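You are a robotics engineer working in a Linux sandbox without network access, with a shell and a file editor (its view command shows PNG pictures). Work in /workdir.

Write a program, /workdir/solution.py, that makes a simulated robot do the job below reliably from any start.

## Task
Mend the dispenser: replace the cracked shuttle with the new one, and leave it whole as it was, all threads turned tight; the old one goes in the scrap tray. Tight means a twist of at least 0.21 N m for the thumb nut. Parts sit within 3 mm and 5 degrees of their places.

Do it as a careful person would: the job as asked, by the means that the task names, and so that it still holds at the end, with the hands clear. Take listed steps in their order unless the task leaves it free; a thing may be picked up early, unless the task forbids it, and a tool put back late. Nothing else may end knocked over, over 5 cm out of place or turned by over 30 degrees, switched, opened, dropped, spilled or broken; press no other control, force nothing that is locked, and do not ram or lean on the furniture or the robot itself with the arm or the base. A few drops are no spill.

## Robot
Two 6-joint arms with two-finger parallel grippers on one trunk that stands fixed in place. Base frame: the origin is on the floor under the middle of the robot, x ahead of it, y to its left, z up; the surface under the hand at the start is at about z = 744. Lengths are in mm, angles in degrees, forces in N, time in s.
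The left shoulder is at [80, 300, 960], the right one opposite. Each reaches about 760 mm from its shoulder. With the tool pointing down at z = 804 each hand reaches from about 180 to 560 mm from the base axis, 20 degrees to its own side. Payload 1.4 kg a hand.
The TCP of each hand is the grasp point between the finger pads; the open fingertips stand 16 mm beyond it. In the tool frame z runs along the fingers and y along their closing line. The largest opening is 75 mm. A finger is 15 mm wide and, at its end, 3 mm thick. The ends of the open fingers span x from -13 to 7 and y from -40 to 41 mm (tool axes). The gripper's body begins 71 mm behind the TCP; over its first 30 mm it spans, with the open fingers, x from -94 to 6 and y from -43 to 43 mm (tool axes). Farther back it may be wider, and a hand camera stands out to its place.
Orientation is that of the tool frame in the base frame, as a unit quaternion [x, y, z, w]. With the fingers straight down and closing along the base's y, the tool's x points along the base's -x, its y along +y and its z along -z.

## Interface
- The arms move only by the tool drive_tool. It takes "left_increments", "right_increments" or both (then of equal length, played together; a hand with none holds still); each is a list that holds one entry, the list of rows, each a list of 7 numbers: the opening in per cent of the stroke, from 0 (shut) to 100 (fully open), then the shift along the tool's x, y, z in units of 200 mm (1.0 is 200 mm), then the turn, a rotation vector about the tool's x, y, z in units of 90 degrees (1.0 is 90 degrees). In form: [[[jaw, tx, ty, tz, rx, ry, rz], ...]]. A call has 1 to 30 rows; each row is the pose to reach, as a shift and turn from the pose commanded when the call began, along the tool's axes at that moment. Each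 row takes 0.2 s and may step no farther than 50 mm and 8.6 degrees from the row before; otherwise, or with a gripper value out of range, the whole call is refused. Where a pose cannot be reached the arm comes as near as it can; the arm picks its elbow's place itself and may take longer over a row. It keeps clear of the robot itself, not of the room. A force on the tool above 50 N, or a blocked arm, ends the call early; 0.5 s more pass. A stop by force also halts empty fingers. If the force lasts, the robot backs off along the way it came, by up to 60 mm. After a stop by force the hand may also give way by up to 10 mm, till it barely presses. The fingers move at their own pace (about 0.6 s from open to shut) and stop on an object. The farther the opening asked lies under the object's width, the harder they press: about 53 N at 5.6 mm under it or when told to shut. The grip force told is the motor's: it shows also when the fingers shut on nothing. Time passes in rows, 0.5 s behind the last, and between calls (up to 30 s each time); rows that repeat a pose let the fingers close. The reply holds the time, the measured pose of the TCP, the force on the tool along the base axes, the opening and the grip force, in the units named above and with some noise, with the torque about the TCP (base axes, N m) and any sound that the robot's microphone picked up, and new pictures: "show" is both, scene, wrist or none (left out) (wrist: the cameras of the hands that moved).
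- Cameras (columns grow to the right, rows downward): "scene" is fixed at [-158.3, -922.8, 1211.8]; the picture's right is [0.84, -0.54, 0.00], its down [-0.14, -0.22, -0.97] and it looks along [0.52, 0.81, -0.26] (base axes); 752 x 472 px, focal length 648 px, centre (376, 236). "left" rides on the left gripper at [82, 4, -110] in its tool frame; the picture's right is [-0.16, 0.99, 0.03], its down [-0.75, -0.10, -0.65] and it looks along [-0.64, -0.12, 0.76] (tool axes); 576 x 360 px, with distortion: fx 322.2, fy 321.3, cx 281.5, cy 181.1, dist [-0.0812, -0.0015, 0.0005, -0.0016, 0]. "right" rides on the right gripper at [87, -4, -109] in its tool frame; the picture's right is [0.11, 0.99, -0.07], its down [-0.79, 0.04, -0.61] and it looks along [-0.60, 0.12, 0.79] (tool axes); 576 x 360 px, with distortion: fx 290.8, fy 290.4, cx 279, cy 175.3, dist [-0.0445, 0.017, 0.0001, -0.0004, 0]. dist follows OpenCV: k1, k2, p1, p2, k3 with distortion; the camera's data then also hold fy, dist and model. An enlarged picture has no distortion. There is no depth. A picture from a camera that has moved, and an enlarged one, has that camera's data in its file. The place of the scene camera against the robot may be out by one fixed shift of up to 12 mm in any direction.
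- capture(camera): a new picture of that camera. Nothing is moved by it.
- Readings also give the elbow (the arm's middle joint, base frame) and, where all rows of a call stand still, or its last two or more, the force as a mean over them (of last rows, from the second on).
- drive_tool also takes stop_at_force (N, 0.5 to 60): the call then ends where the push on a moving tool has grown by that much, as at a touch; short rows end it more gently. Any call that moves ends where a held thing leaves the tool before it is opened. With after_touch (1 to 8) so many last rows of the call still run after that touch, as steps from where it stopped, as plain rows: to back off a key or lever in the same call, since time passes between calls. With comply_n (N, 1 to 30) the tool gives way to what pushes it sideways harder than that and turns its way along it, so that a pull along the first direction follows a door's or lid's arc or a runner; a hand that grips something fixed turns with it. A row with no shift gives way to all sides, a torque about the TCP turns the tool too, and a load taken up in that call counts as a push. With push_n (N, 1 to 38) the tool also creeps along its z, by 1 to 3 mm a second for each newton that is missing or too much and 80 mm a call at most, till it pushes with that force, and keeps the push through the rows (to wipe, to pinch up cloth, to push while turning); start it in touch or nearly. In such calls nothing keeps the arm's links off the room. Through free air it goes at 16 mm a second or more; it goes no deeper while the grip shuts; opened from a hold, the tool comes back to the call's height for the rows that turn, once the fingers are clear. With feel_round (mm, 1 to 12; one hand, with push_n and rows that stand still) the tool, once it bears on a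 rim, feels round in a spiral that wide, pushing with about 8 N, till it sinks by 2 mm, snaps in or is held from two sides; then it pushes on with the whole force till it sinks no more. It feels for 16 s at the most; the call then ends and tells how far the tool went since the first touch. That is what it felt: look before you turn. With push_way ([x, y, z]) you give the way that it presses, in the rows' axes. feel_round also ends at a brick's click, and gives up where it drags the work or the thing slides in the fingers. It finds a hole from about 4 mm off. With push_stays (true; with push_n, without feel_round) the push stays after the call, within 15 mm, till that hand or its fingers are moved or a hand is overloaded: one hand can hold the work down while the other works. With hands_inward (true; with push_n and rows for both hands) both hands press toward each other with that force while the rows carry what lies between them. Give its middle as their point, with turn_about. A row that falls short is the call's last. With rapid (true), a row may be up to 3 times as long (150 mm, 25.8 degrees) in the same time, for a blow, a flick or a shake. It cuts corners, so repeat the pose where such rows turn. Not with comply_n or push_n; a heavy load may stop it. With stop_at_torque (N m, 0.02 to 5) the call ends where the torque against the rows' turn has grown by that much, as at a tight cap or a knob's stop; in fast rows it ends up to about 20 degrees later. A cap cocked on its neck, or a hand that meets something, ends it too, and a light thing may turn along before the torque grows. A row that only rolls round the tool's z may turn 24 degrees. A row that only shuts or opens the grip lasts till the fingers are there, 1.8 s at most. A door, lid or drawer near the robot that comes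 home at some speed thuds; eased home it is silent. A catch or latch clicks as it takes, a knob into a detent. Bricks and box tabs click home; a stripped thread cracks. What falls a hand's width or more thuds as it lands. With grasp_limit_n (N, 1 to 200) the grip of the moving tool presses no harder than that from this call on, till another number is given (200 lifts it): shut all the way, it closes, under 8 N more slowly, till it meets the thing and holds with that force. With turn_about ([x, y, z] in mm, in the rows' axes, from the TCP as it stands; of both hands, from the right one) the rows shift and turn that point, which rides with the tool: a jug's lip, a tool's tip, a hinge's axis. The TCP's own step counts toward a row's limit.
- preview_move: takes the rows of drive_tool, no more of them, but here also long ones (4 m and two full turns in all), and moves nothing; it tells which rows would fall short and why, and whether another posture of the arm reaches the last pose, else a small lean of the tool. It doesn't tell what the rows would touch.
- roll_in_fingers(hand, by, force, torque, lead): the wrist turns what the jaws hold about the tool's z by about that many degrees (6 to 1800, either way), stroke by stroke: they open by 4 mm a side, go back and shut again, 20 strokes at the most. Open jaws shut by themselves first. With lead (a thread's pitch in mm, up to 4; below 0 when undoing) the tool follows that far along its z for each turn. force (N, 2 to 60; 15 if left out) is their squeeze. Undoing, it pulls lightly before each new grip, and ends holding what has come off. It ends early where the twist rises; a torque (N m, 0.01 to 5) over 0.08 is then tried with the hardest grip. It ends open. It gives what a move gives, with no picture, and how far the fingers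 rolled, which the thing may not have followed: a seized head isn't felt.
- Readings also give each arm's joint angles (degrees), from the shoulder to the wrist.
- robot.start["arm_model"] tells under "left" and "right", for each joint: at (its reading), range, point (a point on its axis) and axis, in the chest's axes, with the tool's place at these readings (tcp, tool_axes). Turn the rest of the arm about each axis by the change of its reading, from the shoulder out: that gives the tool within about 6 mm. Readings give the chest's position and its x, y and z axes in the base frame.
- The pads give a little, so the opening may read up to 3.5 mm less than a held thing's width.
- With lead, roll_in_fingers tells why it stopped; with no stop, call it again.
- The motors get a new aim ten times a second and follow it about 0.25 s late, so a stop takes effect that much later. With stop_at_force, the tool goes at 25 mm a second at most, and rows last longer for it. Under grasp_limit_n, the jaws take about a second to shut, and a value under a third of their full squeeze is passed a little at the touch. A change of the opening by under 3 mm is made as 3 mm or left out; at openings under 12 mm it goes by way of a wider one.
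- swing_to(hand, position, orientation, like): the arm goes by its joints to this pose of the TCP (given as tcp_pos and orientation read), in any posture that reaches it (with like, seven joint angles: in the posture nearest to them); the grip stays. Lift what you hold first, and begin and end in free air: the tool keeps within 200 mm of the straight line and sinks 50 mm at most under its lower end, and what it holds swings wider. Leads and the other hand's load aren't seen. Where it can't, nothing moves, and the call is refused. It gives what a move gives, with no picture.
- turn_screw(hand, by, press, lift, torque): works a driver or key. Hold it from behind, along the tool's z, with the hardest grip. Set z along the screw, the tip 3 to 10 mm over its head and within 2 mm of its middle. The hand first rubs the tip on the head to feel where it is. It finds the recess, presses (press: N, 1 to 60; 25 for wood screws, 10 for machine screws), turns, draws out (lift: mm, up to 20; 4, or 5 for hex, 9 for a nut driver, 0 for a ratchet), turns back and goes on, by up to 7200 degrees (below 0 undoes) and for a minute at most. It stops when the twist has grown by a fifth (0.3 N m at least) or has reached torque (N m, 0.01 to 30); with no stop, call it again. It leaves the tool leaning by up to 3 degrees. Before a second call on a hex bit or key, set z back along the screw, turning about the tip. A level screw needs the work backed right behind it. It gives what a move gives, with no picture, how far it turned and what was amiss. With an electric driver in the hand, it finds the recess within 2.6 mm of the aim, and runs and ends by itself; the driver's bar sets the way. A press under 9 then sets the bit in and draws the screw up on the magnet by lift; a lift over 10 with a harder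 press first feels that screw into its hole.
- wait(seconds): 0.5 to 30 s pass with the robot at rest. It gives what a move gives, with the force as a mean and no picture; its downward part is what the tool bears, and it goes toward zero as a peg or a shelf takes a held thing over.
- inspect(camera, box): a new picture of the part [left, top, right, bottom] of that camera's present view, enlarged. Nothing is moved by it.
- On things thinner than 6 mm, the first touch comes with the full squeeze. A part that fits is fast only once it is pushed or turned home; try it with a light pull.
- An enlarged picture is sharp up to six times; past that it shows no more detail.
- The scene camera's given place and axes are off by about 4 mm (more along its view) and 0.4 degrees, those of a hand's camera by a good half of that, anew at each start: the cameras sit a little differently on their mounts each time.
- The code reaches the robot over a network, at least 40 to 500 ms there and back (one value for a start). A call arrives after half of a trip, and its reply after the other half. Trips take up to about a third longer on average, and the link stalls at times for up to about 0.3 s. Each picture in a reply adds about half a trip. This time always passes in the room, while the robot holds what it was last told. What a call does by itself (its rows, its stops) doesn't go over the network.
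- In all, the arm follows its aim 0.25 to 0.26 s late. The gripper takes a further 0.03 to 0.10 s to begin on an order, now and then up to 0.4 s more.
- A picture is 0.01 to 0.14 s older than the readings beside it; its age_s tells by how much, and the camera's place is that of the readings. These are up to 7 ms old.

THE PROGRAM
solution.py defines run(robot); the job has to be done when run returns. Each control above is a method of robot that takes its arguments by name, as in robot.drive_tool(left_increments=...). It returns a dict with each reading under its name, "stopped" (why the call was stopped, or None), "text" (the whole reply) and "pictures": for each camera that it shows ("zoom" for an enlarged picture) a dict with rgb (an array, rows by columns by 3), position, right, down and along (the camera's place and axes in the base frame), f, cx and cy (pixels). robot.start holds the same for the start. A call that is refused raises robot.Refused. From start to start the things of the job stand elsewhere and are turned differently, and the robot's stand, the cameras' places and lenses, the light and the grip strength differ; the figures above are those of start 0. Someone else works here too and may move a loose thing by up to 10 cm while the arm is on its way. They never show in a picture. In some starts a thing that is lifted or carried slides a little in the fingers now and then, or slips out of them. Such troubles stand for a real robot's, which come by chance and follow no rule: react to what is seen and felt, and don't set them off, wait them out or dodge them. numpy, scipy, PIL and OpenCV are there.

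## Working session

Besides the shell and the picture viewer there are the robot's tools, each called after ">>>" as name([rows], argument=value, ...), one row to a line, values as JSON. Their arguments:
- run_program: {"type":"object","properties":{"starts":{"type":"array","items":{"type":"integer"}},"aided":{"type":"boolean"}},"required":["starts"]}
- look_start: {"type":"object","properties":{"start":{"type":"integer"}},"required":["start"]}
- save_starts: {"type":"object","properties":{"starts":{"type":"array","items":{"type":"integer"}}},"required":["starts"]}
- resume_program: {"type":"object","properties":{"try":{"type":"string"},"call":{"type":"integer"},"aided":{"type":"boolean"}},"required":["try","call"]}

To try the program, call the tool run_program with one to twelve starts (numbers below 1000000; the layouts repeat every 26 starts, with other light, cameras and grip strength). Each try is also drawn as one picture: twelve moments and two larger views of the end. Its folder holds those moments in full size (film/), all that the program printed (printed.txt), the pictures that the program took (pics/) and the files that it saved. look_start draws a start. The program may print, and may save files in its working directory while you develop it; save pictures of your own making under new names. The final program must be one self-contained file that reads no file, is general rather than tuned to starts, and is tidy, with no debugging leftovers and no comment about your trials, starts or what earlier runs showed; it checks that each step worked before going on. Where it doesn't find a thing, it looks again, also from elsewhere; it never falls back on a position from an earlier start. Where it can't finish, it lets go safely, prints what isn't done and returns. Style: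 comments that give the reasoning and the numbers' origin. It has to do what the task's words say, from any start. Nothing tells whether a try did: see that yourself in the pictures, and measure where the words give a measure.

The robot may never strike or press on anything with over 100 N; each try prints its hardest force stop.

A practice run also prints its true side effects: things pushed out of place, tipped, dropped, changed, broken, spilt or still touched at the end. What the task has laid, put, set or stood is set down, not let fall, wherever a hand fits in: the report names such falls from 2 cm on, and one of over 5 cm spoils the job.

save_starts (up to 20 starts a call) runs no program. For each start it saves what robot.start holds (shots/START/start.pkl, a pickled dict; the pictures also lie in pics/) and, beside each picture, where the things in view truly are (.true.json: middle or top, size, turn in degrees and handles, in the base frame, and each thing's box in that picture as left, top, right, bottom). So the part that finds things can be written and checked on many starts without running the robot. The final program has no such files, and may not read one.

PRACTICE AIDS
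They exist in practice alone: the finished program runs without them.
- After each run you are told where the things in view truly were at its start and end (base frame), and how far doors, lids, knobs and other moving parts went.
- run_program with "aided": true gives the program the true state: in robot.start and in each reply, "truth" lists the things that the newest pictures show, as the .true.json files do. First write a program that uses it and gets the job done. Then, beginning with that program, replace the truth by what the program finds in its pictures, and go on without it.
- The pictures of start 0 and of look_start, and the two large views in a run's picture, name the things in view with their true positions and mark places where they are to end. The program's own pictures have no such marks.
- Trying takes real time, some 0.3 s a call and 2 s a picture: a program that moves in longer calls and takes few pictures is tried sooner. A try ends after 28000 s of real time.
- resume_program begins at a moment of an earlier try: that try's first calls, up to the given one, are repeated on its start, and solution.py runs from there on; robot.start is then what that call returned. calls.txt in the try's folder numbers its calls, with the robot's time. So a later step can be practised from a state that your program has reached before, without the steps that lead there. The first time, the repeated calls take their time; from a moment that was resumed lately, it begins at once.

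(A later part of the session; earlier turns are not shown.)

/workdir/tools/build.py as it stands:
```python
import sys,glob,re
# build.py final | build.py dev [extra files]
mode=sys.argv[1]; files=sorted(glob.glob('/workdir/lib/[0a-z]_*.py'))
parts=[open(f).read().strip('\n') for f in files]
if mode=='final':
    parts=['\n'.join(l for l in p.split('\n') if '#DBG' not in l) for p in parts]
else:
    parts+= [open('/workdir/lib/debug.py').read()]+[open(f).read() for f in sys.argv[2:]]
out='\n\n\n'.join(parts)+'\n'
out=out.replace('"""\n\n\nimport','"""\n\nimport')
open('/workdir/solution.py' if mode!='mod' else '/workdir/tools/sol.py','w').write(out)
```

>>> run_program(starts=[1041,1067,1049,1075,1051,1053,1054,300,1062,1045,251,273], aided=true)

```text
start 1041: the program ran to its end; ended at 1023 s after 445 calls; force stops 0; side effects: none; picture: runs/042_start1041/film.png
truly, at the start (base frame, mm): dispenser base middle [506.0, 147.0, 816.0], turned -97.0 degrees; shuttle middle [642.0, 201.0, 752.0], turned 18.0 degrees; guide plate middle [511.0, 146.0, 805.0], turned -97.0 degrees; pink hopper cone middle [511.0, 146.0, 814.0], turned -97.0 degrees; hopper tube middle [511.0, 146.0, 842.0], turned -97.0 degrees; top plate middle [511.0, 146.0, 885.0], turned -97.0 degrees; thumb nut middle [517.0, 194.0, 890.0], turned -97.0 degrees; thumb nut middle [506.0, 99.0, 890.0], turned -97.0 degrees; cracked shuttle middle [514.0, 146.0, 800.0], turned -97.0 degrees; scrap tray top [542.0, -167.0, 742.0], turned -73.0 degrees; scrap tray middle [542.0, -167.0, 753.0], turned -73.0 degrees; folded pink t-shirt middle [499.0, -558.0, 768.0], turned -89.0 degrees; folded pink t-shirt middle [503.0, -565.0, 748.0], turned -91.0 degrees
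truly, at the end (base frame, mm): dispenser base middle [505.0, 147.0, 816.0], turned -96.0 degrees; shuttle middle [513.0, 146.0, 800.0], turned -97.0 degrees; guide plate middle [511.0, 147.0, 805.0], turned -97.0 degrees; pink hopper cone middle [510.0, 147.0, 814.0], turned -97.0 degrees; hopper tube middle [509.0, 147.0, 842.0], turned -96.0 degrees; top plate middle [509.0, 147.0, 885.0], turned -97.0 degrees; thumb nut middle [515.0, 194.0, 890.0], turned -112.0 degrees; thumb nut middle [504.0, 100.0, 890.0], turned -128.0 degrees; cracked shuttle middle [535.0, -169.0, 756.0], turned -73.0 degrees; scrap tray top [542.0, -167.0, 742.0], turned -73.0 degrees; folded pink t-shirt middle [499.0, -558.0, 768.0], turned -89.0 degrees; folded pink t-shirt middle [503.0, -565.0, 748.0], turned -91.0 degrees
Done; size 0.95 real 2206

start 1067: the program ran to its end; ended at 1081 s after 465 calls; force stops 0; side effects: none; picture: runs/042_start1067/film.png
truly, at the start (base frame, mm): dispenser base middle [506.0, 147.0, 816.0], turned -97.0 degrees; shuttle middle [642.0, 201.0, 752.0], turned 18.0 degrees; guide plate middle [511.0, 146.0, 805.0], turned -97.0 degrees; pink hopper cone middle [511.0, 146.0, 814.0], turned -97.0 degrees; hopper tube middle [511.0, 146.0, 842.0], turned -97.0 degrees; top plate middle [511.0, 146.0, 885.0], turned -97.0 degrees; thumb nut middle [517.0, 194.0, 890.0], turned -97.0 degrees; thumb nut middle [506.0, 99.0, 890.0], turned -97.0 degrees; cracked shuttle middle [514.0, 146.0, 800.0], turned -97.0 degrees; scrap tray top [542.0, -167.0, 742.0], turned -73.0 degrees; scrap tray middle [542.0, -167.0, 753.0], turned -73.0 degrees; folded pink t-shirt middle [499.0, -558.0, 768.0], turned -89.0 degrees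; folded pink t-shirt middle [503.0, -565.0, 748.0], turned -91.0 degrees
truly, at the end (base frame, mm): dispenser base middle [505.0, 148.0, 816.0], turned -97.0 degrees; shuttle middle [514.0, 147.0, 800.0], turned -96.0 degrees; guide plate middle [510.0, 148.0, 805.0], turned -97.0 degrees; pink hopper cone middle [510.0, 148.0, 814.0], turned -97.0 degrees; hopper tube middle [510.0, 148.0, 842.0], turned -97.0 degrees; top plate middle [511.0, 148.0, 885.0], turned -97.0 degrees; thumb nut middle [516.0, 195.0, 890.0], turned -120.0 degrees; thumb nut middle [505.0, 101.0, 890.0], turned -107.0 degrees; cracked shuttle middle [546.0, -164.0, 756.0], turned -85.0 degrees; scrap tray top [542.0, -167.0, 742.0], turned -73.0 degrees; folded pink t-shirt middle [499.0, -558.0, 768.0], turned -89.0 degrees; folded pink t-shirt middle [503.0, -565.0, 748.0], turned -91.0 degrees
Done; size 0.951 real 2386

start 1049: the program ran to its end; ended at 904 s after 409 calls; force stops 0; side effects: none; picture: runs/042_start1049/film.png
truly, at the start (base frame, mm): dispenser base middle [461.0, 255.0, 830.0], turned -4.0 degrees; shuttle middle [582.0, 75.0, 764.0], turned -7.0 degrees; guide plate middle [462.0, 260.0, 819.0], turned -4.0 degrees; pink hopper cone middle [462.0, 260.0, 828.0], turned -4.0 degrees; hopper tube middle [462.0, 260.0, 857.0], turned -4.0 degrees; top plate middle [462.0, 260.0, 901.0], turned -4.0 degrees; thumb nut middle [413.0, 264.0, 906.0], turned -4.0 degrees; thumb nut middle [510.0, 256.0, 906.0], turned -4.0 degrees; cracked shuttle middle [462.0, 263.0, 813.0], turned -4.0 degrees; scrap tray top [425.0, 19.0, 753.0], turned -104.0 degrees; folded pink t-shirt middle [469.0, -579.0, 779.0], turned -88.0 degrees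; folded pink t-shirt middle [473.0, -587.0, 759.0], turned -90.0 degrees; scrap tray middle [425.0, 19.0, 763.0], turned -104.0 degrees
truly, at the end (base frame, mm): dispenser base middle [455.0, 261.0, 830.0], turned -8.0 degrees; shuttle middle [456.0, 270.0, 813.0], turned -8.0 degrees; guide plate middle [456.0, 266.0, 819.0], turned -8.0 degrees; pink hopper cone middle [456.0, 266.0, 828.0], turned -8.0 degrees; hopper tube middle [455.0, 267.0, 857.0], turned -8.0 degrees; top plate middle [456.0, 266.0, 901.0], turned -7.0 degrees; thumb nut middle [407.0, 273.0, 906.0], turned 67.0 degrees; thumb nut middle [504.0, 259.0, 906.0], turned 58.0 degrees; cracked shuttle middle [432.0, 29.0, 768.0], turned -103.0 degrees; scrap tray top [425.0, 19.0, 753.0], turned -104.0 degrees; folded pink t-shirt middle [469.0, -579.0, 779.0], turned -88.0 degrees; folded pink t-shirt middle [473.0, -587.0, 759.0], turned -90.0 degrees
Done; size 0.982 real 1982

start 1075: the program ran to its end; ended at 894 s after 413 calls; force stops 0; side effects: none; picture: runs/042_start1075/film.png
truly, at the start (base frame, mm): dispenser base middle [461.0, 255.0, 830.0], turned -4.0 degrees; shuttle middle [582.0, 75.0, 764.0], turned -7.0 degrees; guide plate middle [462.0, 260.0, 819.0], turned -4.0 degrees; pink hopper cone middle [462.0, 260.0, 828.0], turned -4.0 degrees; hopper tube middle [462.0, 260.0, 857.0], turned -4.0 degrees; top plate middle [462.0, 260.0, 901.0], turned -4.0 degrees; thumb nut middle [413.0, 264.0, 906.0], turned -4.0 degrees; thumb nut middle [510.0, 256.0, 906.0], turned -4.0 degrees; cracked shuttle middle [462.0, 263.0, 813.0], turned -4.0 degrees; scrap tray top [425.0, 19.0, 753.0], turned -104.0 degrees; folded pink t-shirt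 middle [469.0, -579.0, 779.0], turned -88.0 degrees; folded pink t-shirt middle [473.0, -587.0, 759.0], turned -90.0 degrees; scrap tray middle [425.0, 19.0, 763.0], turned -104.0 degrees
truly, at the end (base frame, mm): dispenser base middle [456.0, 255.0, 830.0], turned -7.0 degrees; shuttle middle [456.0, 264.0, 813.0], turned -7.0 degrees; guide plate middle [456.0, 261.0, 819.0], turned -7.0 degrees; pink hopper cone middle [455.0, 261.0, 828.0], turned -7.0 degrees; hopper tube middle [456.0, 261.0, 857.0], turned -7.0 degrees; top plate middle [457.0, 260.0, 901.0], turned -6.0 degrees; thumb nut middle [408.0, 266.0, 906.0], turned 58.0 degrees; thumb nut middle [505.0, 255.0, 906.0], turned 58.0 degrees; cracked shuttle middle [435.0, 32.0, 768.0], turned -104.0 degrees; scrap tray top [425.0, 19.0, 753.0], turned -104.0 degrees; folded pink t-shirt middle [469.0, -579.0, 779.0], turned -88.0 degrees; folded pink t-shirt middle [473.0, -587.0, 759.0], turned -90.0 degrees
Done; size 0.98 real 2143

start 1051: the program ran to its end; ended at 1168 s after 447 calls; force stops 0; side effects: none; picture: runs/042_start1051/film.png
truly, at the start (base frame, mm): dispenser base middle [513.0, 182.0, 830.0], turned -110.0 degrees; shuttle middle [567.0, 0.0, 760.0], turned 33.0 degrees; guide plate middle [518.0, 180.0, 818.0], turned -110.0 degrees; pink hopper cone middle [518.0, 180.0, 828.0], turned -110.0 degrees; hopper tube middle [518.0, 180.0, 859.0], turned -110.0 degrees; top plate middle [518.0, 180.0, 906.0], turned -110.0 degrees; thumb nut middle [536.0, 230.0, 912.0], turned -110.0 degrees; thumb nut middle [501.0, 131.0, 912.0], turned -110.0 degrees; cracked shuttle middle [521.0, 179.0, 812.0], turned -110.0 degrees; scrap tray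 top [491.0, -174.0, 748.0], turned -93.0 degrees; scrap tray middle [491.0, -174.0, 759.0], turned -93.0 degrees; kit leaflet middle [778.0, -495.0, 867.0], turned 84.0 degrees; dispenser leaflet middle [764.0, -45.0, 867.0], turned -89.0 degrees
truly, at the end (base frame, mm): dispenser base middle [506.0, 179.0, 830.0], turned -110.0 degrees; shuttle middle [515.0, 175.0, 812.0], turned -110.0 degrees; guide plate middle [512.0, 176.0, 818.0], turned -110.0 degrees; pink hopper cone middle [512.0, 177.0, 828.0], turned -110.0 degrees; hopper tube middle [512.0, 177.0, 859.0], turned -110.0 degrees; top plate middle [512.0, 177.0, 906.0], turned -110.0 degrees; thumb nut middle [529.0, 226.0, 912.0], turned -50.0 degrees; thumb nut middle [493.0, 127.0, 912.0], turned -82.0 degrees; cracked shuttle middle [491.0, -164.0, 764.0], turned -92.0 degrees; scrap tray top [491.0, -174.0, 748.0], turned -93.0 degrees; folded pink t-shirt middle [411.0, -600.0, 774.0], turned -94.0 degrees; folded pink t-shirt middle [414.0, -608.0, 754.0], turned -97.0 degrees; scrap tray middle [491.0, -174.0, 759.0], turned -93.0 degrees
Done; size 1.048 real 2748

start 1053: the program ran to its end; ended at 1149 s after 475 calls; force stops 0; side effects: none; picture: runs/042_start1053/film.png
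truly, at the start (base frame, mm): dispenser base middle [465.0, 57.0, 833.0], turned -35.0 degrees; shuttle middle [626.0, -78.0, 765.0], turned 130.0 degrees; guide plate middle [468.0, 61.0, 821.0], turned -35.0 degrees; pink hopper cone middle [468.0, 61.0, 831.0], turned -35.0 degrees; hopper tube middle [468.0, 61.0, 861.0], turned -35.0 degrees; top plate middle [468.0, 61.0, 906.0], turned -35.0 degrees; thumb nut middle [426.0, 90.0, 912.0], turned -35.0 degrees; thumb nut middle [509.0, 33.0, 912.0], turned -35.0 degrees; cracked shuttle middle [469.0, 64.0, 816.0], turned -35.0 degrees; scrap tray top [712.0, -135.0, 754.0], turned -41.0 degrees; spinner leaflet middle [532.0, 503.0, 888.0], turned 130.0 degrees; scrap tray middle [712.0, -135.0, 764.0], turned -41.0 degrees; dispenser leaflet middle [812.0, 163.0, 888.0], turned -50.0 degrees
truly, at the end (base frame, mm): dispenser base middle [465.0, 56.0, 833.0], turned -34.0 degrees; shuttle middle [470.0, 64.0, 816.0], turned -34.0 degrees; guide plate middle [468.0, 62.0, 821.0], turned -34.0 degrees; pink hopper cone middle [468.0, 61.0, 831.0], turned -34.0 degrees; hopper tube middle [468.0, 61.0, 861.0], turned -34.0 degrees; top plate middle [467.0, 61.0, 906.0], turned -34.0 degrees; thumb nut middle [426.0, 90.0, 912.0], turned 12.0 degrees; thumb nut middle [510.0, 32.0, 912.0], turned -51.0 degrees; cracked shuttle middle [714.0, -134.0, 769.0], turned -52.0 degrees; scrap tray top [712.0, -135.0, 754.0], turned -41.0 degrees; spinner leaflet middle [532.0, 503.0, 888.0], turned 130.0 degrees
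Done; size 1.015 real 2559

start 1054: the program ran to its end; ended at 1038 s after 457 calls; force stops 0; side effects: none; picture: runs/042_start1054/film.png
truly, at the start (base frame, mm): dispenser base middle [457.0, 240.0, 825.0], turned -174.0 degrees; shuttle middle [416.0, 52.0, 757.0], turned 97.0 degrees; guide plate middle [458.0, 234.0, 814.0], turned -174.0 degrees; pink hopper cone middle [458.0, 234.0, 823.0], turned -174.0 degrees; hopper tube middle [458.0, 234.0, 853.0], turned -174.0 degrees; top plate middle [458.0, 234.0, 899.0], turned -174.0 degrees; thumb nut middle [509.0, 240.0, 905.0], turned -174.0 degrees; thumb nut middle [407.0, 228.0, 905.0], turned -174.0 degrees; cracked shuttle middle [458.0, 231.0, 808.0], turned -174.0 degrees; scrap tray top [458.0, -101.0, 745.0], turned -110.0 degrees; folded pink t-shirt middle [364.0, -532.0, 771.0], turned -94.0 degrees; folded pink t-shirt middle [367.0, -539.0, 751.0], turned -96.0 degrees; scrap tray middle [458.0, -101.0, 756.0], turned -110.0 degrees; kit leaflet middle [648.0, -426.0, 875.0], turned 130.0 degrees
truly, at the end (base frame, mm): dispenser base middle [459.0, 242.0, 825.0], turned 179.0 degrees; shuttle middle [458.0, 232.0, 808.0], turned 179.0 degrees; guide plate middle [458.0, 235.0, 813.0], turned 179.0 degrees; pink hopper cone middle [458.0, 235.0, 823.0], turned 178.0 degrees; hopper tube middle [459.0, 236.0, 853.0], turned 179.0 degrees; top plate middle [459.0, 236.0, 899.0], turned 179.0 degrees; thumb nut middle [510.0, 235.0, 905.0], turned 178.0 degrees; thumb nut middle [408.0, 237.0, 905.0], turned -168.0 degrees; cracked shuttle middle [452.0, -115.0, 760.0], turned -110.0 degrees; scrap tray top [458.0, -101.0, 745.0], turned -110.0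 degrees; folded pink t-shirt middle [364.0, -532.0, 771.0], turned -94.0 degrees; folded pink t-shirt middle [367.0, -539.0, 751.0], turned -96.0 degrees; scrap tray middle [458.0, -101.0, 756.0], turned -110.0 degrees; kit leaflet middle [648.0, -430.0, 875.0], turned 130.0 degrees
Done; size 1.016 real 2499

start 300: the program ran to its end; ended at 1061 s after 430 calls; force stops 0; side effects: none; picture: runs/042_start300/film.png
truly, at the start (base frame, mm): dispenser base middle [457.0, 240.0, 825.0], turned -174.0 degrees; shuttle middle [416.0, 52.0, 757.0], turned 97.0 degrees; guide plate middle [458.0, 234.0, 814.0], turned -174.0 degrees; pink hopper cone middle [458.0, 234.0, 823.0], turned -174.0 degrees; hopper tube middle [458.0, 234.0, 853.0], turned -174.0 degrees; top plate middle [458.0, 234.0, 899.0], turned -174.0 degrees; thumb nut middle [509.0, 240.0, 905.0], turned -174.0 degrees; thumb nut middle [407.0, 228.0, 905.0], turned -174.0 degrees; cracked shuttle middle [458.0, 231.0, 808.0], turned -174.0 degrees; scrap tray top [458.0, -101.0, 745.0], turned -110.0 degrees; folded pink t-shirt middle [364.0, -532.0, 771.0], turned -94.0 degrees; folded pink t-shirt middle [367.0, -539.0, 751.0], turned -96.0 degrees; scrap tray middle [458.0, -101.0, 756.0], turned -110.0 degrees; kit leaflet middle [648.0, -426.0, 875.0], turned 130.0 degrees
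truly, at the end (base frame, mm): dispenser base middle [457.0, 240.0, 825.0], turned -174.0 degrees; shuttle middle [457.0, 231.0, 808.0], turned -173.0 degrees; guide plate middle [457.0, 235.0, 813.0], turned -174.0 degrees; pink hopper cone middle [457.0, 235.0, 823.0], turned -174.0 degrees; hopper tube middle [457.0, 235.0, 853.0], turned -174.0 degrees; top plate middle [458.0, 235.0, 899.0], turned -174.0 degrees; thumb nut middle [508.0, 240.0, 905.0], turned -177.0 degrees; thumb nut middle [407.0, 229.0, 905.0], turned -179.0 degrees; cracked shuttle middle [462.0, -92.0, 760.0], turned -110.0 degrees; scrap tray top [458.0, -101.0, 745.0], turned -110.0 degrees; folded pink t-shirt middle [364.0, -532.0, 771.0], turned -94.0 degrees; folded pink t-shirt middle [367.0, -539.0, 751.0], turned -96.0 degrees; scrap tray middle [458.0, -101.0, 756.0], turned -110.0 degrees; kit leaflet middle [648.0, -426.0, 875.0], turned 130.0 degrees
Done; size 1.014 real 2342

start 1062: the program ran to its end; ended at 1116 s after 459 calls; force stops 0; side effects: none; picture: runs/042_start1062/film.png
truly, at the start (base frame, mm): dispenser base middle [512.0, 139.0, 826.0], turned -101.0 degrees; shuttle middle [553.0, -23.0, 761.0], turned -136.0 degrees; guide plate middle [517.0, 138.0, 815.0], turned -101.0 degrees; pink hopper cone middle [517.0, 138.0, 824.0], turned -101.0 degrees; hopper tube middle [517.0, 138.0, 853.0], turned -101.0 degrees; top plate middle [517.0, 138.0, 897.0], turned -101.0 degrees; thumb nut middle [526.0, 186.0, 902.0], turned -101.0 degrees; thumb nut middle [508.0, 90.0, 902.0], turned -101.0 degrees; cracked shuttle middle [520.0, 138.0, 809.0], turned -101.0 degrees; scrap tray top [515.0, -157.0, 750.0], turned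 -108.0 degrees; scrap tray middle [515.0, -157.0, 762.0], turned -108.0 degrees; folded pink t-shirt middle [464.0, -583.0, 776.0], turned -90.0 degrees; folded pink t-shirt middle [468.0, -590.0, 756.0], turned -93.0 degrees; kit leaflet middle [781.0, -465.0, 885.0], turned 77.0 degrees
truly, at the end (base frame, mm): dispenser base middle [509.0, 140.0, 826.0], turned -100.0 degrees; shuttle middle [518.0, 138.0, 809.0], turned -101.0 degrees; guide plate middle [515.0, 139.0, 815.0], turned -100.0 degrees; pink hopper cone middle [515.0, 139.0, 824.0], turned -100.0 degrees; hopper tube middle [515.0, 138.0, 853.0], turned -101.0 degrees; top plate middle [514.0, 138.0, 897.0], turned -101.0 degrees; thumb nut middle [523.0, 187.0, 902.0], turned -86.0 degrees; thumb nut middle [505.0, 91.0, 902.0], turned -100.0 degrees; cracked shuttle middle [523.0, -147.0, 765.0], turned -108.0 degrees; scrap tray top [515.0, -157.0, 750.0], turned -108.0 degrees; folded pink t-shirt middle [464.0, -583.0, 776.0], turned -90.0 degrees; folded pink t-shirt middle [468.0, -590.0, 756.0], turned -93.0 degrees; scrap tray middle [515.0, -157.0, 762.0], turned -108.0 degrees
Done; size 0.979 real 2232

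start 1045: the program ran to its end; ended at 1143 s after 428 calls; force stops 0; side effects: none; picture: runs/042_start1045/film.png
truly, at the start (base frame, mm): dispenser base middle [486.0, 252.0, 826.0], turned -143.0 degrees; shuttle middle [437.0, -6.0, 764.0], turned 146.0 degrees; guide plate middle [489.0, 248.0, 815.0], turned -143.0 degrees; pink hopper cone middle [489.0, 248.0, 824.0], turned -143.0 degrees; hopper tube middle [489.0, 248.0, 852.0], turned -143.0 degrees; top plate middle [489.0, 248.0, 894.0], turned -143.0 degrees; thumb nut middle [526.0, 276.0, 899.0], turned -143.0 degrees; thumb nut middle [451.0, 220.0, 899.0], turned -143.0 degrees; cracked shuttle middle [490.0, 245.0, 810.0], turned -143.0 degrees; scrap tray middle [540.0, -163.0, 765.0], turned -73.0 degrees; folded pink t-shirt middle [534.0, -556.0, 780.0], turned -83.0 degrees; folded pink t-shirt middle [539.0, -563.0, 760.0], turned -85.0 degrees; spinner leaflet middle [744.0, 496.0, 883.0], turned 96.0 degrees
truly, at the end (base frame, mm): dispenser base middle [487.0, 258.0, 826.0], turned -144.0 degrees; shuttle middle [492.0, 251.0, 810.0], turned -143.0 degrees; guide plate middle [490.0, 253.0, 815.0], turned -144.0 degrees; pink hopper cone middle [490.0, 253.0, 824.0], turned -143.0 degrees; hopper tube middle [491.0, 253.0, 852.0], turned -143.0 degrees; top plate middle [490.0, 253.0, 893.0], turned -143.0 degrees; thumb nut middle [527.0, 281.0, 899.0], turned -31.0 degrees; thumb nut middle [453.0, 226.0, 899.0], turned -24.0 degrees; cracked shuttle middle [535.0, -155.0, 768.0], turned -73.0 degrees; scrap tray top [540.0, -163.0, 754.0], turned -73.0 degrees; folded pink t-shirt middle [534.0, -556.0, 780.0], turned -83.0 degrees; folded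 pink t-shirt middle [539.0, -563.0, 760.0], turned -85.0 degrees; scrap tray middle [540.0, -163.0, 765.0], turned -73.0 degrees
Done; size 0.932 real 2197

start 251: the program ran to its end; ended at 1167 s after 485 calls; force stops 0; side effects: none; picture: runs/042_start251/film.png
truly, at the start (base frame, mm): dispenser base middle [434.0, 78.0, 824.0], turned -106.0 degrees; shuttle middle [532.0, -74.0, 752.0], turned -75.0 degrees; guide plate middle [440.0, 76.0, 812.0], turned -106.0 degrees; pink hopper cone middle [440.0, 76.0, 822.0], turned -106.0 degrees; hopper tube middle [440.0, 76.0, 853.0], turned -106.0 degrees; top plate middle [440.0, 76.0, 901.0], turned -106.0 degrees; thumb nut middle [454.0, 128.0, 907.0], turned -106.0 degrees; thumb nut middle [426.0, 25.0, 907.0], turned -106.0 degrees; cracked shuttle middle [443.0, 75.0, 805.0], turned -106.0 degrees; scrap tray top [642.0, -152.0, 740.0], turned -51.0 degrees; spinner leaflet middle [402.0, 483.0, 872.0], turned 135.0 degrees; scrap tray middle [642.0, -152.0, 751.0], turned -51.0 degrees; price sign middle [520.0, 609.0, 770.0], turned 149.0 degrees; dispenser leaflet middle [710.0, 169.0, 872.0], turned -45.0 degrees
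truly, at the end (base frame, mm): dispenser base middle [432.0, 78.0, 824.0], turned -106.0 degrees; shuttle middle [441.0, 75.0, 805.0], turned -105.0 degrees; guide plate middle [438.0, 76.0, 812.0], turned -105.0 degrees; pink hopper cone middle [438.0, 76.0, 822.0], turned -106.0 degrees; hopper tube middle [437.0, 76.0, 853.0], turned -106.0 degrees; top plate middle [437.0, 76.0, 901.0], turned -106.0 degrees; thumb nut middle [452.0, 128.0, 907.0], turned -16.0 degrees; thumb nut middle [424.0, 25.0, 907.0], turned -36.0 degrees; cracked shuttle middle [653.0, -162.0, 756.0], turned 128.0 degrees; scrap tray top [642.0, -152.0, 740.0], turned -51.0 degrees; spinner leaflet middle [402.0, 483.0, 872.0], turned 135.0 degrees; price sign middle [520.0, 609.0, 770.0], turned 149.0 degrees
Trouble in taking off the second nut: the left arm stopped: stopped in row 4 (left hand): the held thing left the tool; the commanded pose is now the measured one.
Done; size 1.066 real 2694

start 273: the program ran to its end; ended at 1351 s after 522 calls; force stops 0; side effects: none; picture: runs/042_start273/film.png
truly, at the start (base frame, mm): dispenser base middle [465.0, 57.0, 833.0], turned -35.0 degrees; shuttle middle [626.0, -78.0, 765.0], turned 130.0 degrees; guide plate middle [468.0, 61.0, 821.0], turned -35.0 degrees; pink hopper cone middle [468.0, 61.0, 831.0], turned -35.0 degrees; hopper tube middle [468.0, 61.0, 861.0], turned -35.0 degrees; top plate middle [468.0, 61.0, 906.0], turned -35.0 degrees; thumb nut middle [426.0, 90.0, 912.0], turned -35.0 degrees; thumb nut middle [509.0, 33.0, 912.0], turned -35.0 degrees; cracked shuttle middle [469.0, 64.0, 816.0], turned -35.0 degrees; scrap tray top [712.0, -135.0, 754.0], turned -41.0 degrees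; spinner leaflet middle [532.0, 503.0, 888.0], turned 130.0 degrees; scrap tray middle [712.0, -135.0, 764.0], turned -41.0 degrees; price sign middle [633.0, 638.0, 783.0], turned 127.0 degrees; dispenser leaflet middle [812.0, 163.0, 888.0], turned -50.0 degrees
truly, at the end (base frame, mm): dispenser base middle [464.0, 57.0, 833.0], turned -34.0 degrees; shuttle middle [469.0, 64.0, 816.0], turned -34.0 degrees; guide plate middle [467.0, 62.0, 821.0], turned -34.0 degrees; pink hopper cone middle [466.0, 62.0, 831.0], turned -34.0 degrees; hopper tube middle [466.0, 62.0, 861.0], turned -35.0 degrees; top plate middle [466.0, 62.0, 906.0], turned -35.0 degrees; thumb nut middle [425.0, 90.0, 912.0], turned 23.0 degrees; thumb nut middle [508.0, 33.0, 912.0], turned -51.0 degrees; cracked shuttle middle [705.0, -129.0, 769.0], turned -52.0 degrees; scrap tray top [712.0, -135.0, 754.0], turned -41.0 degrees; spinner leaflet middle [532.0, 503.0, 888.0], turned 130.0 degrees
Trouble in scrapping the cracked shuttle: the right arm stopped: stopped in row 7 (right hand): the held thing left the tool; the commanded pose is now the measured one.
Done; size 1.01 real 2876
```

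```bash
cd /workdir; wc -l /tmp/stress2.txt; grep -v " ok " /tmp/stress2.txt | head -30; grep -c tight /tmp/stress2.txt; pgrep -af stress
```

```text
208 /tmp/stress2.txt
0
```

```bash
cd /workdir; python3 tools/build.py final; wc -l solution.py; awk 'length>120' solution.py; grep -n "DBG\|log(\|overlay\|truth" solution.py
```

```text
2582 solution.py
```

```bash
cd /workdir; cp solution.py /tmp/final_043.py; cp -r lib /tmp/lib_043; python3 -c "import ast;ast.parse(open('solution.py').read());print('ok')"; python3 -m pyflakes solution.py 2>/dev/null | head; md5sum solution.py
```

```text
ok
fcf8f918816112d49d41d8f641b55e73  solution.py
```

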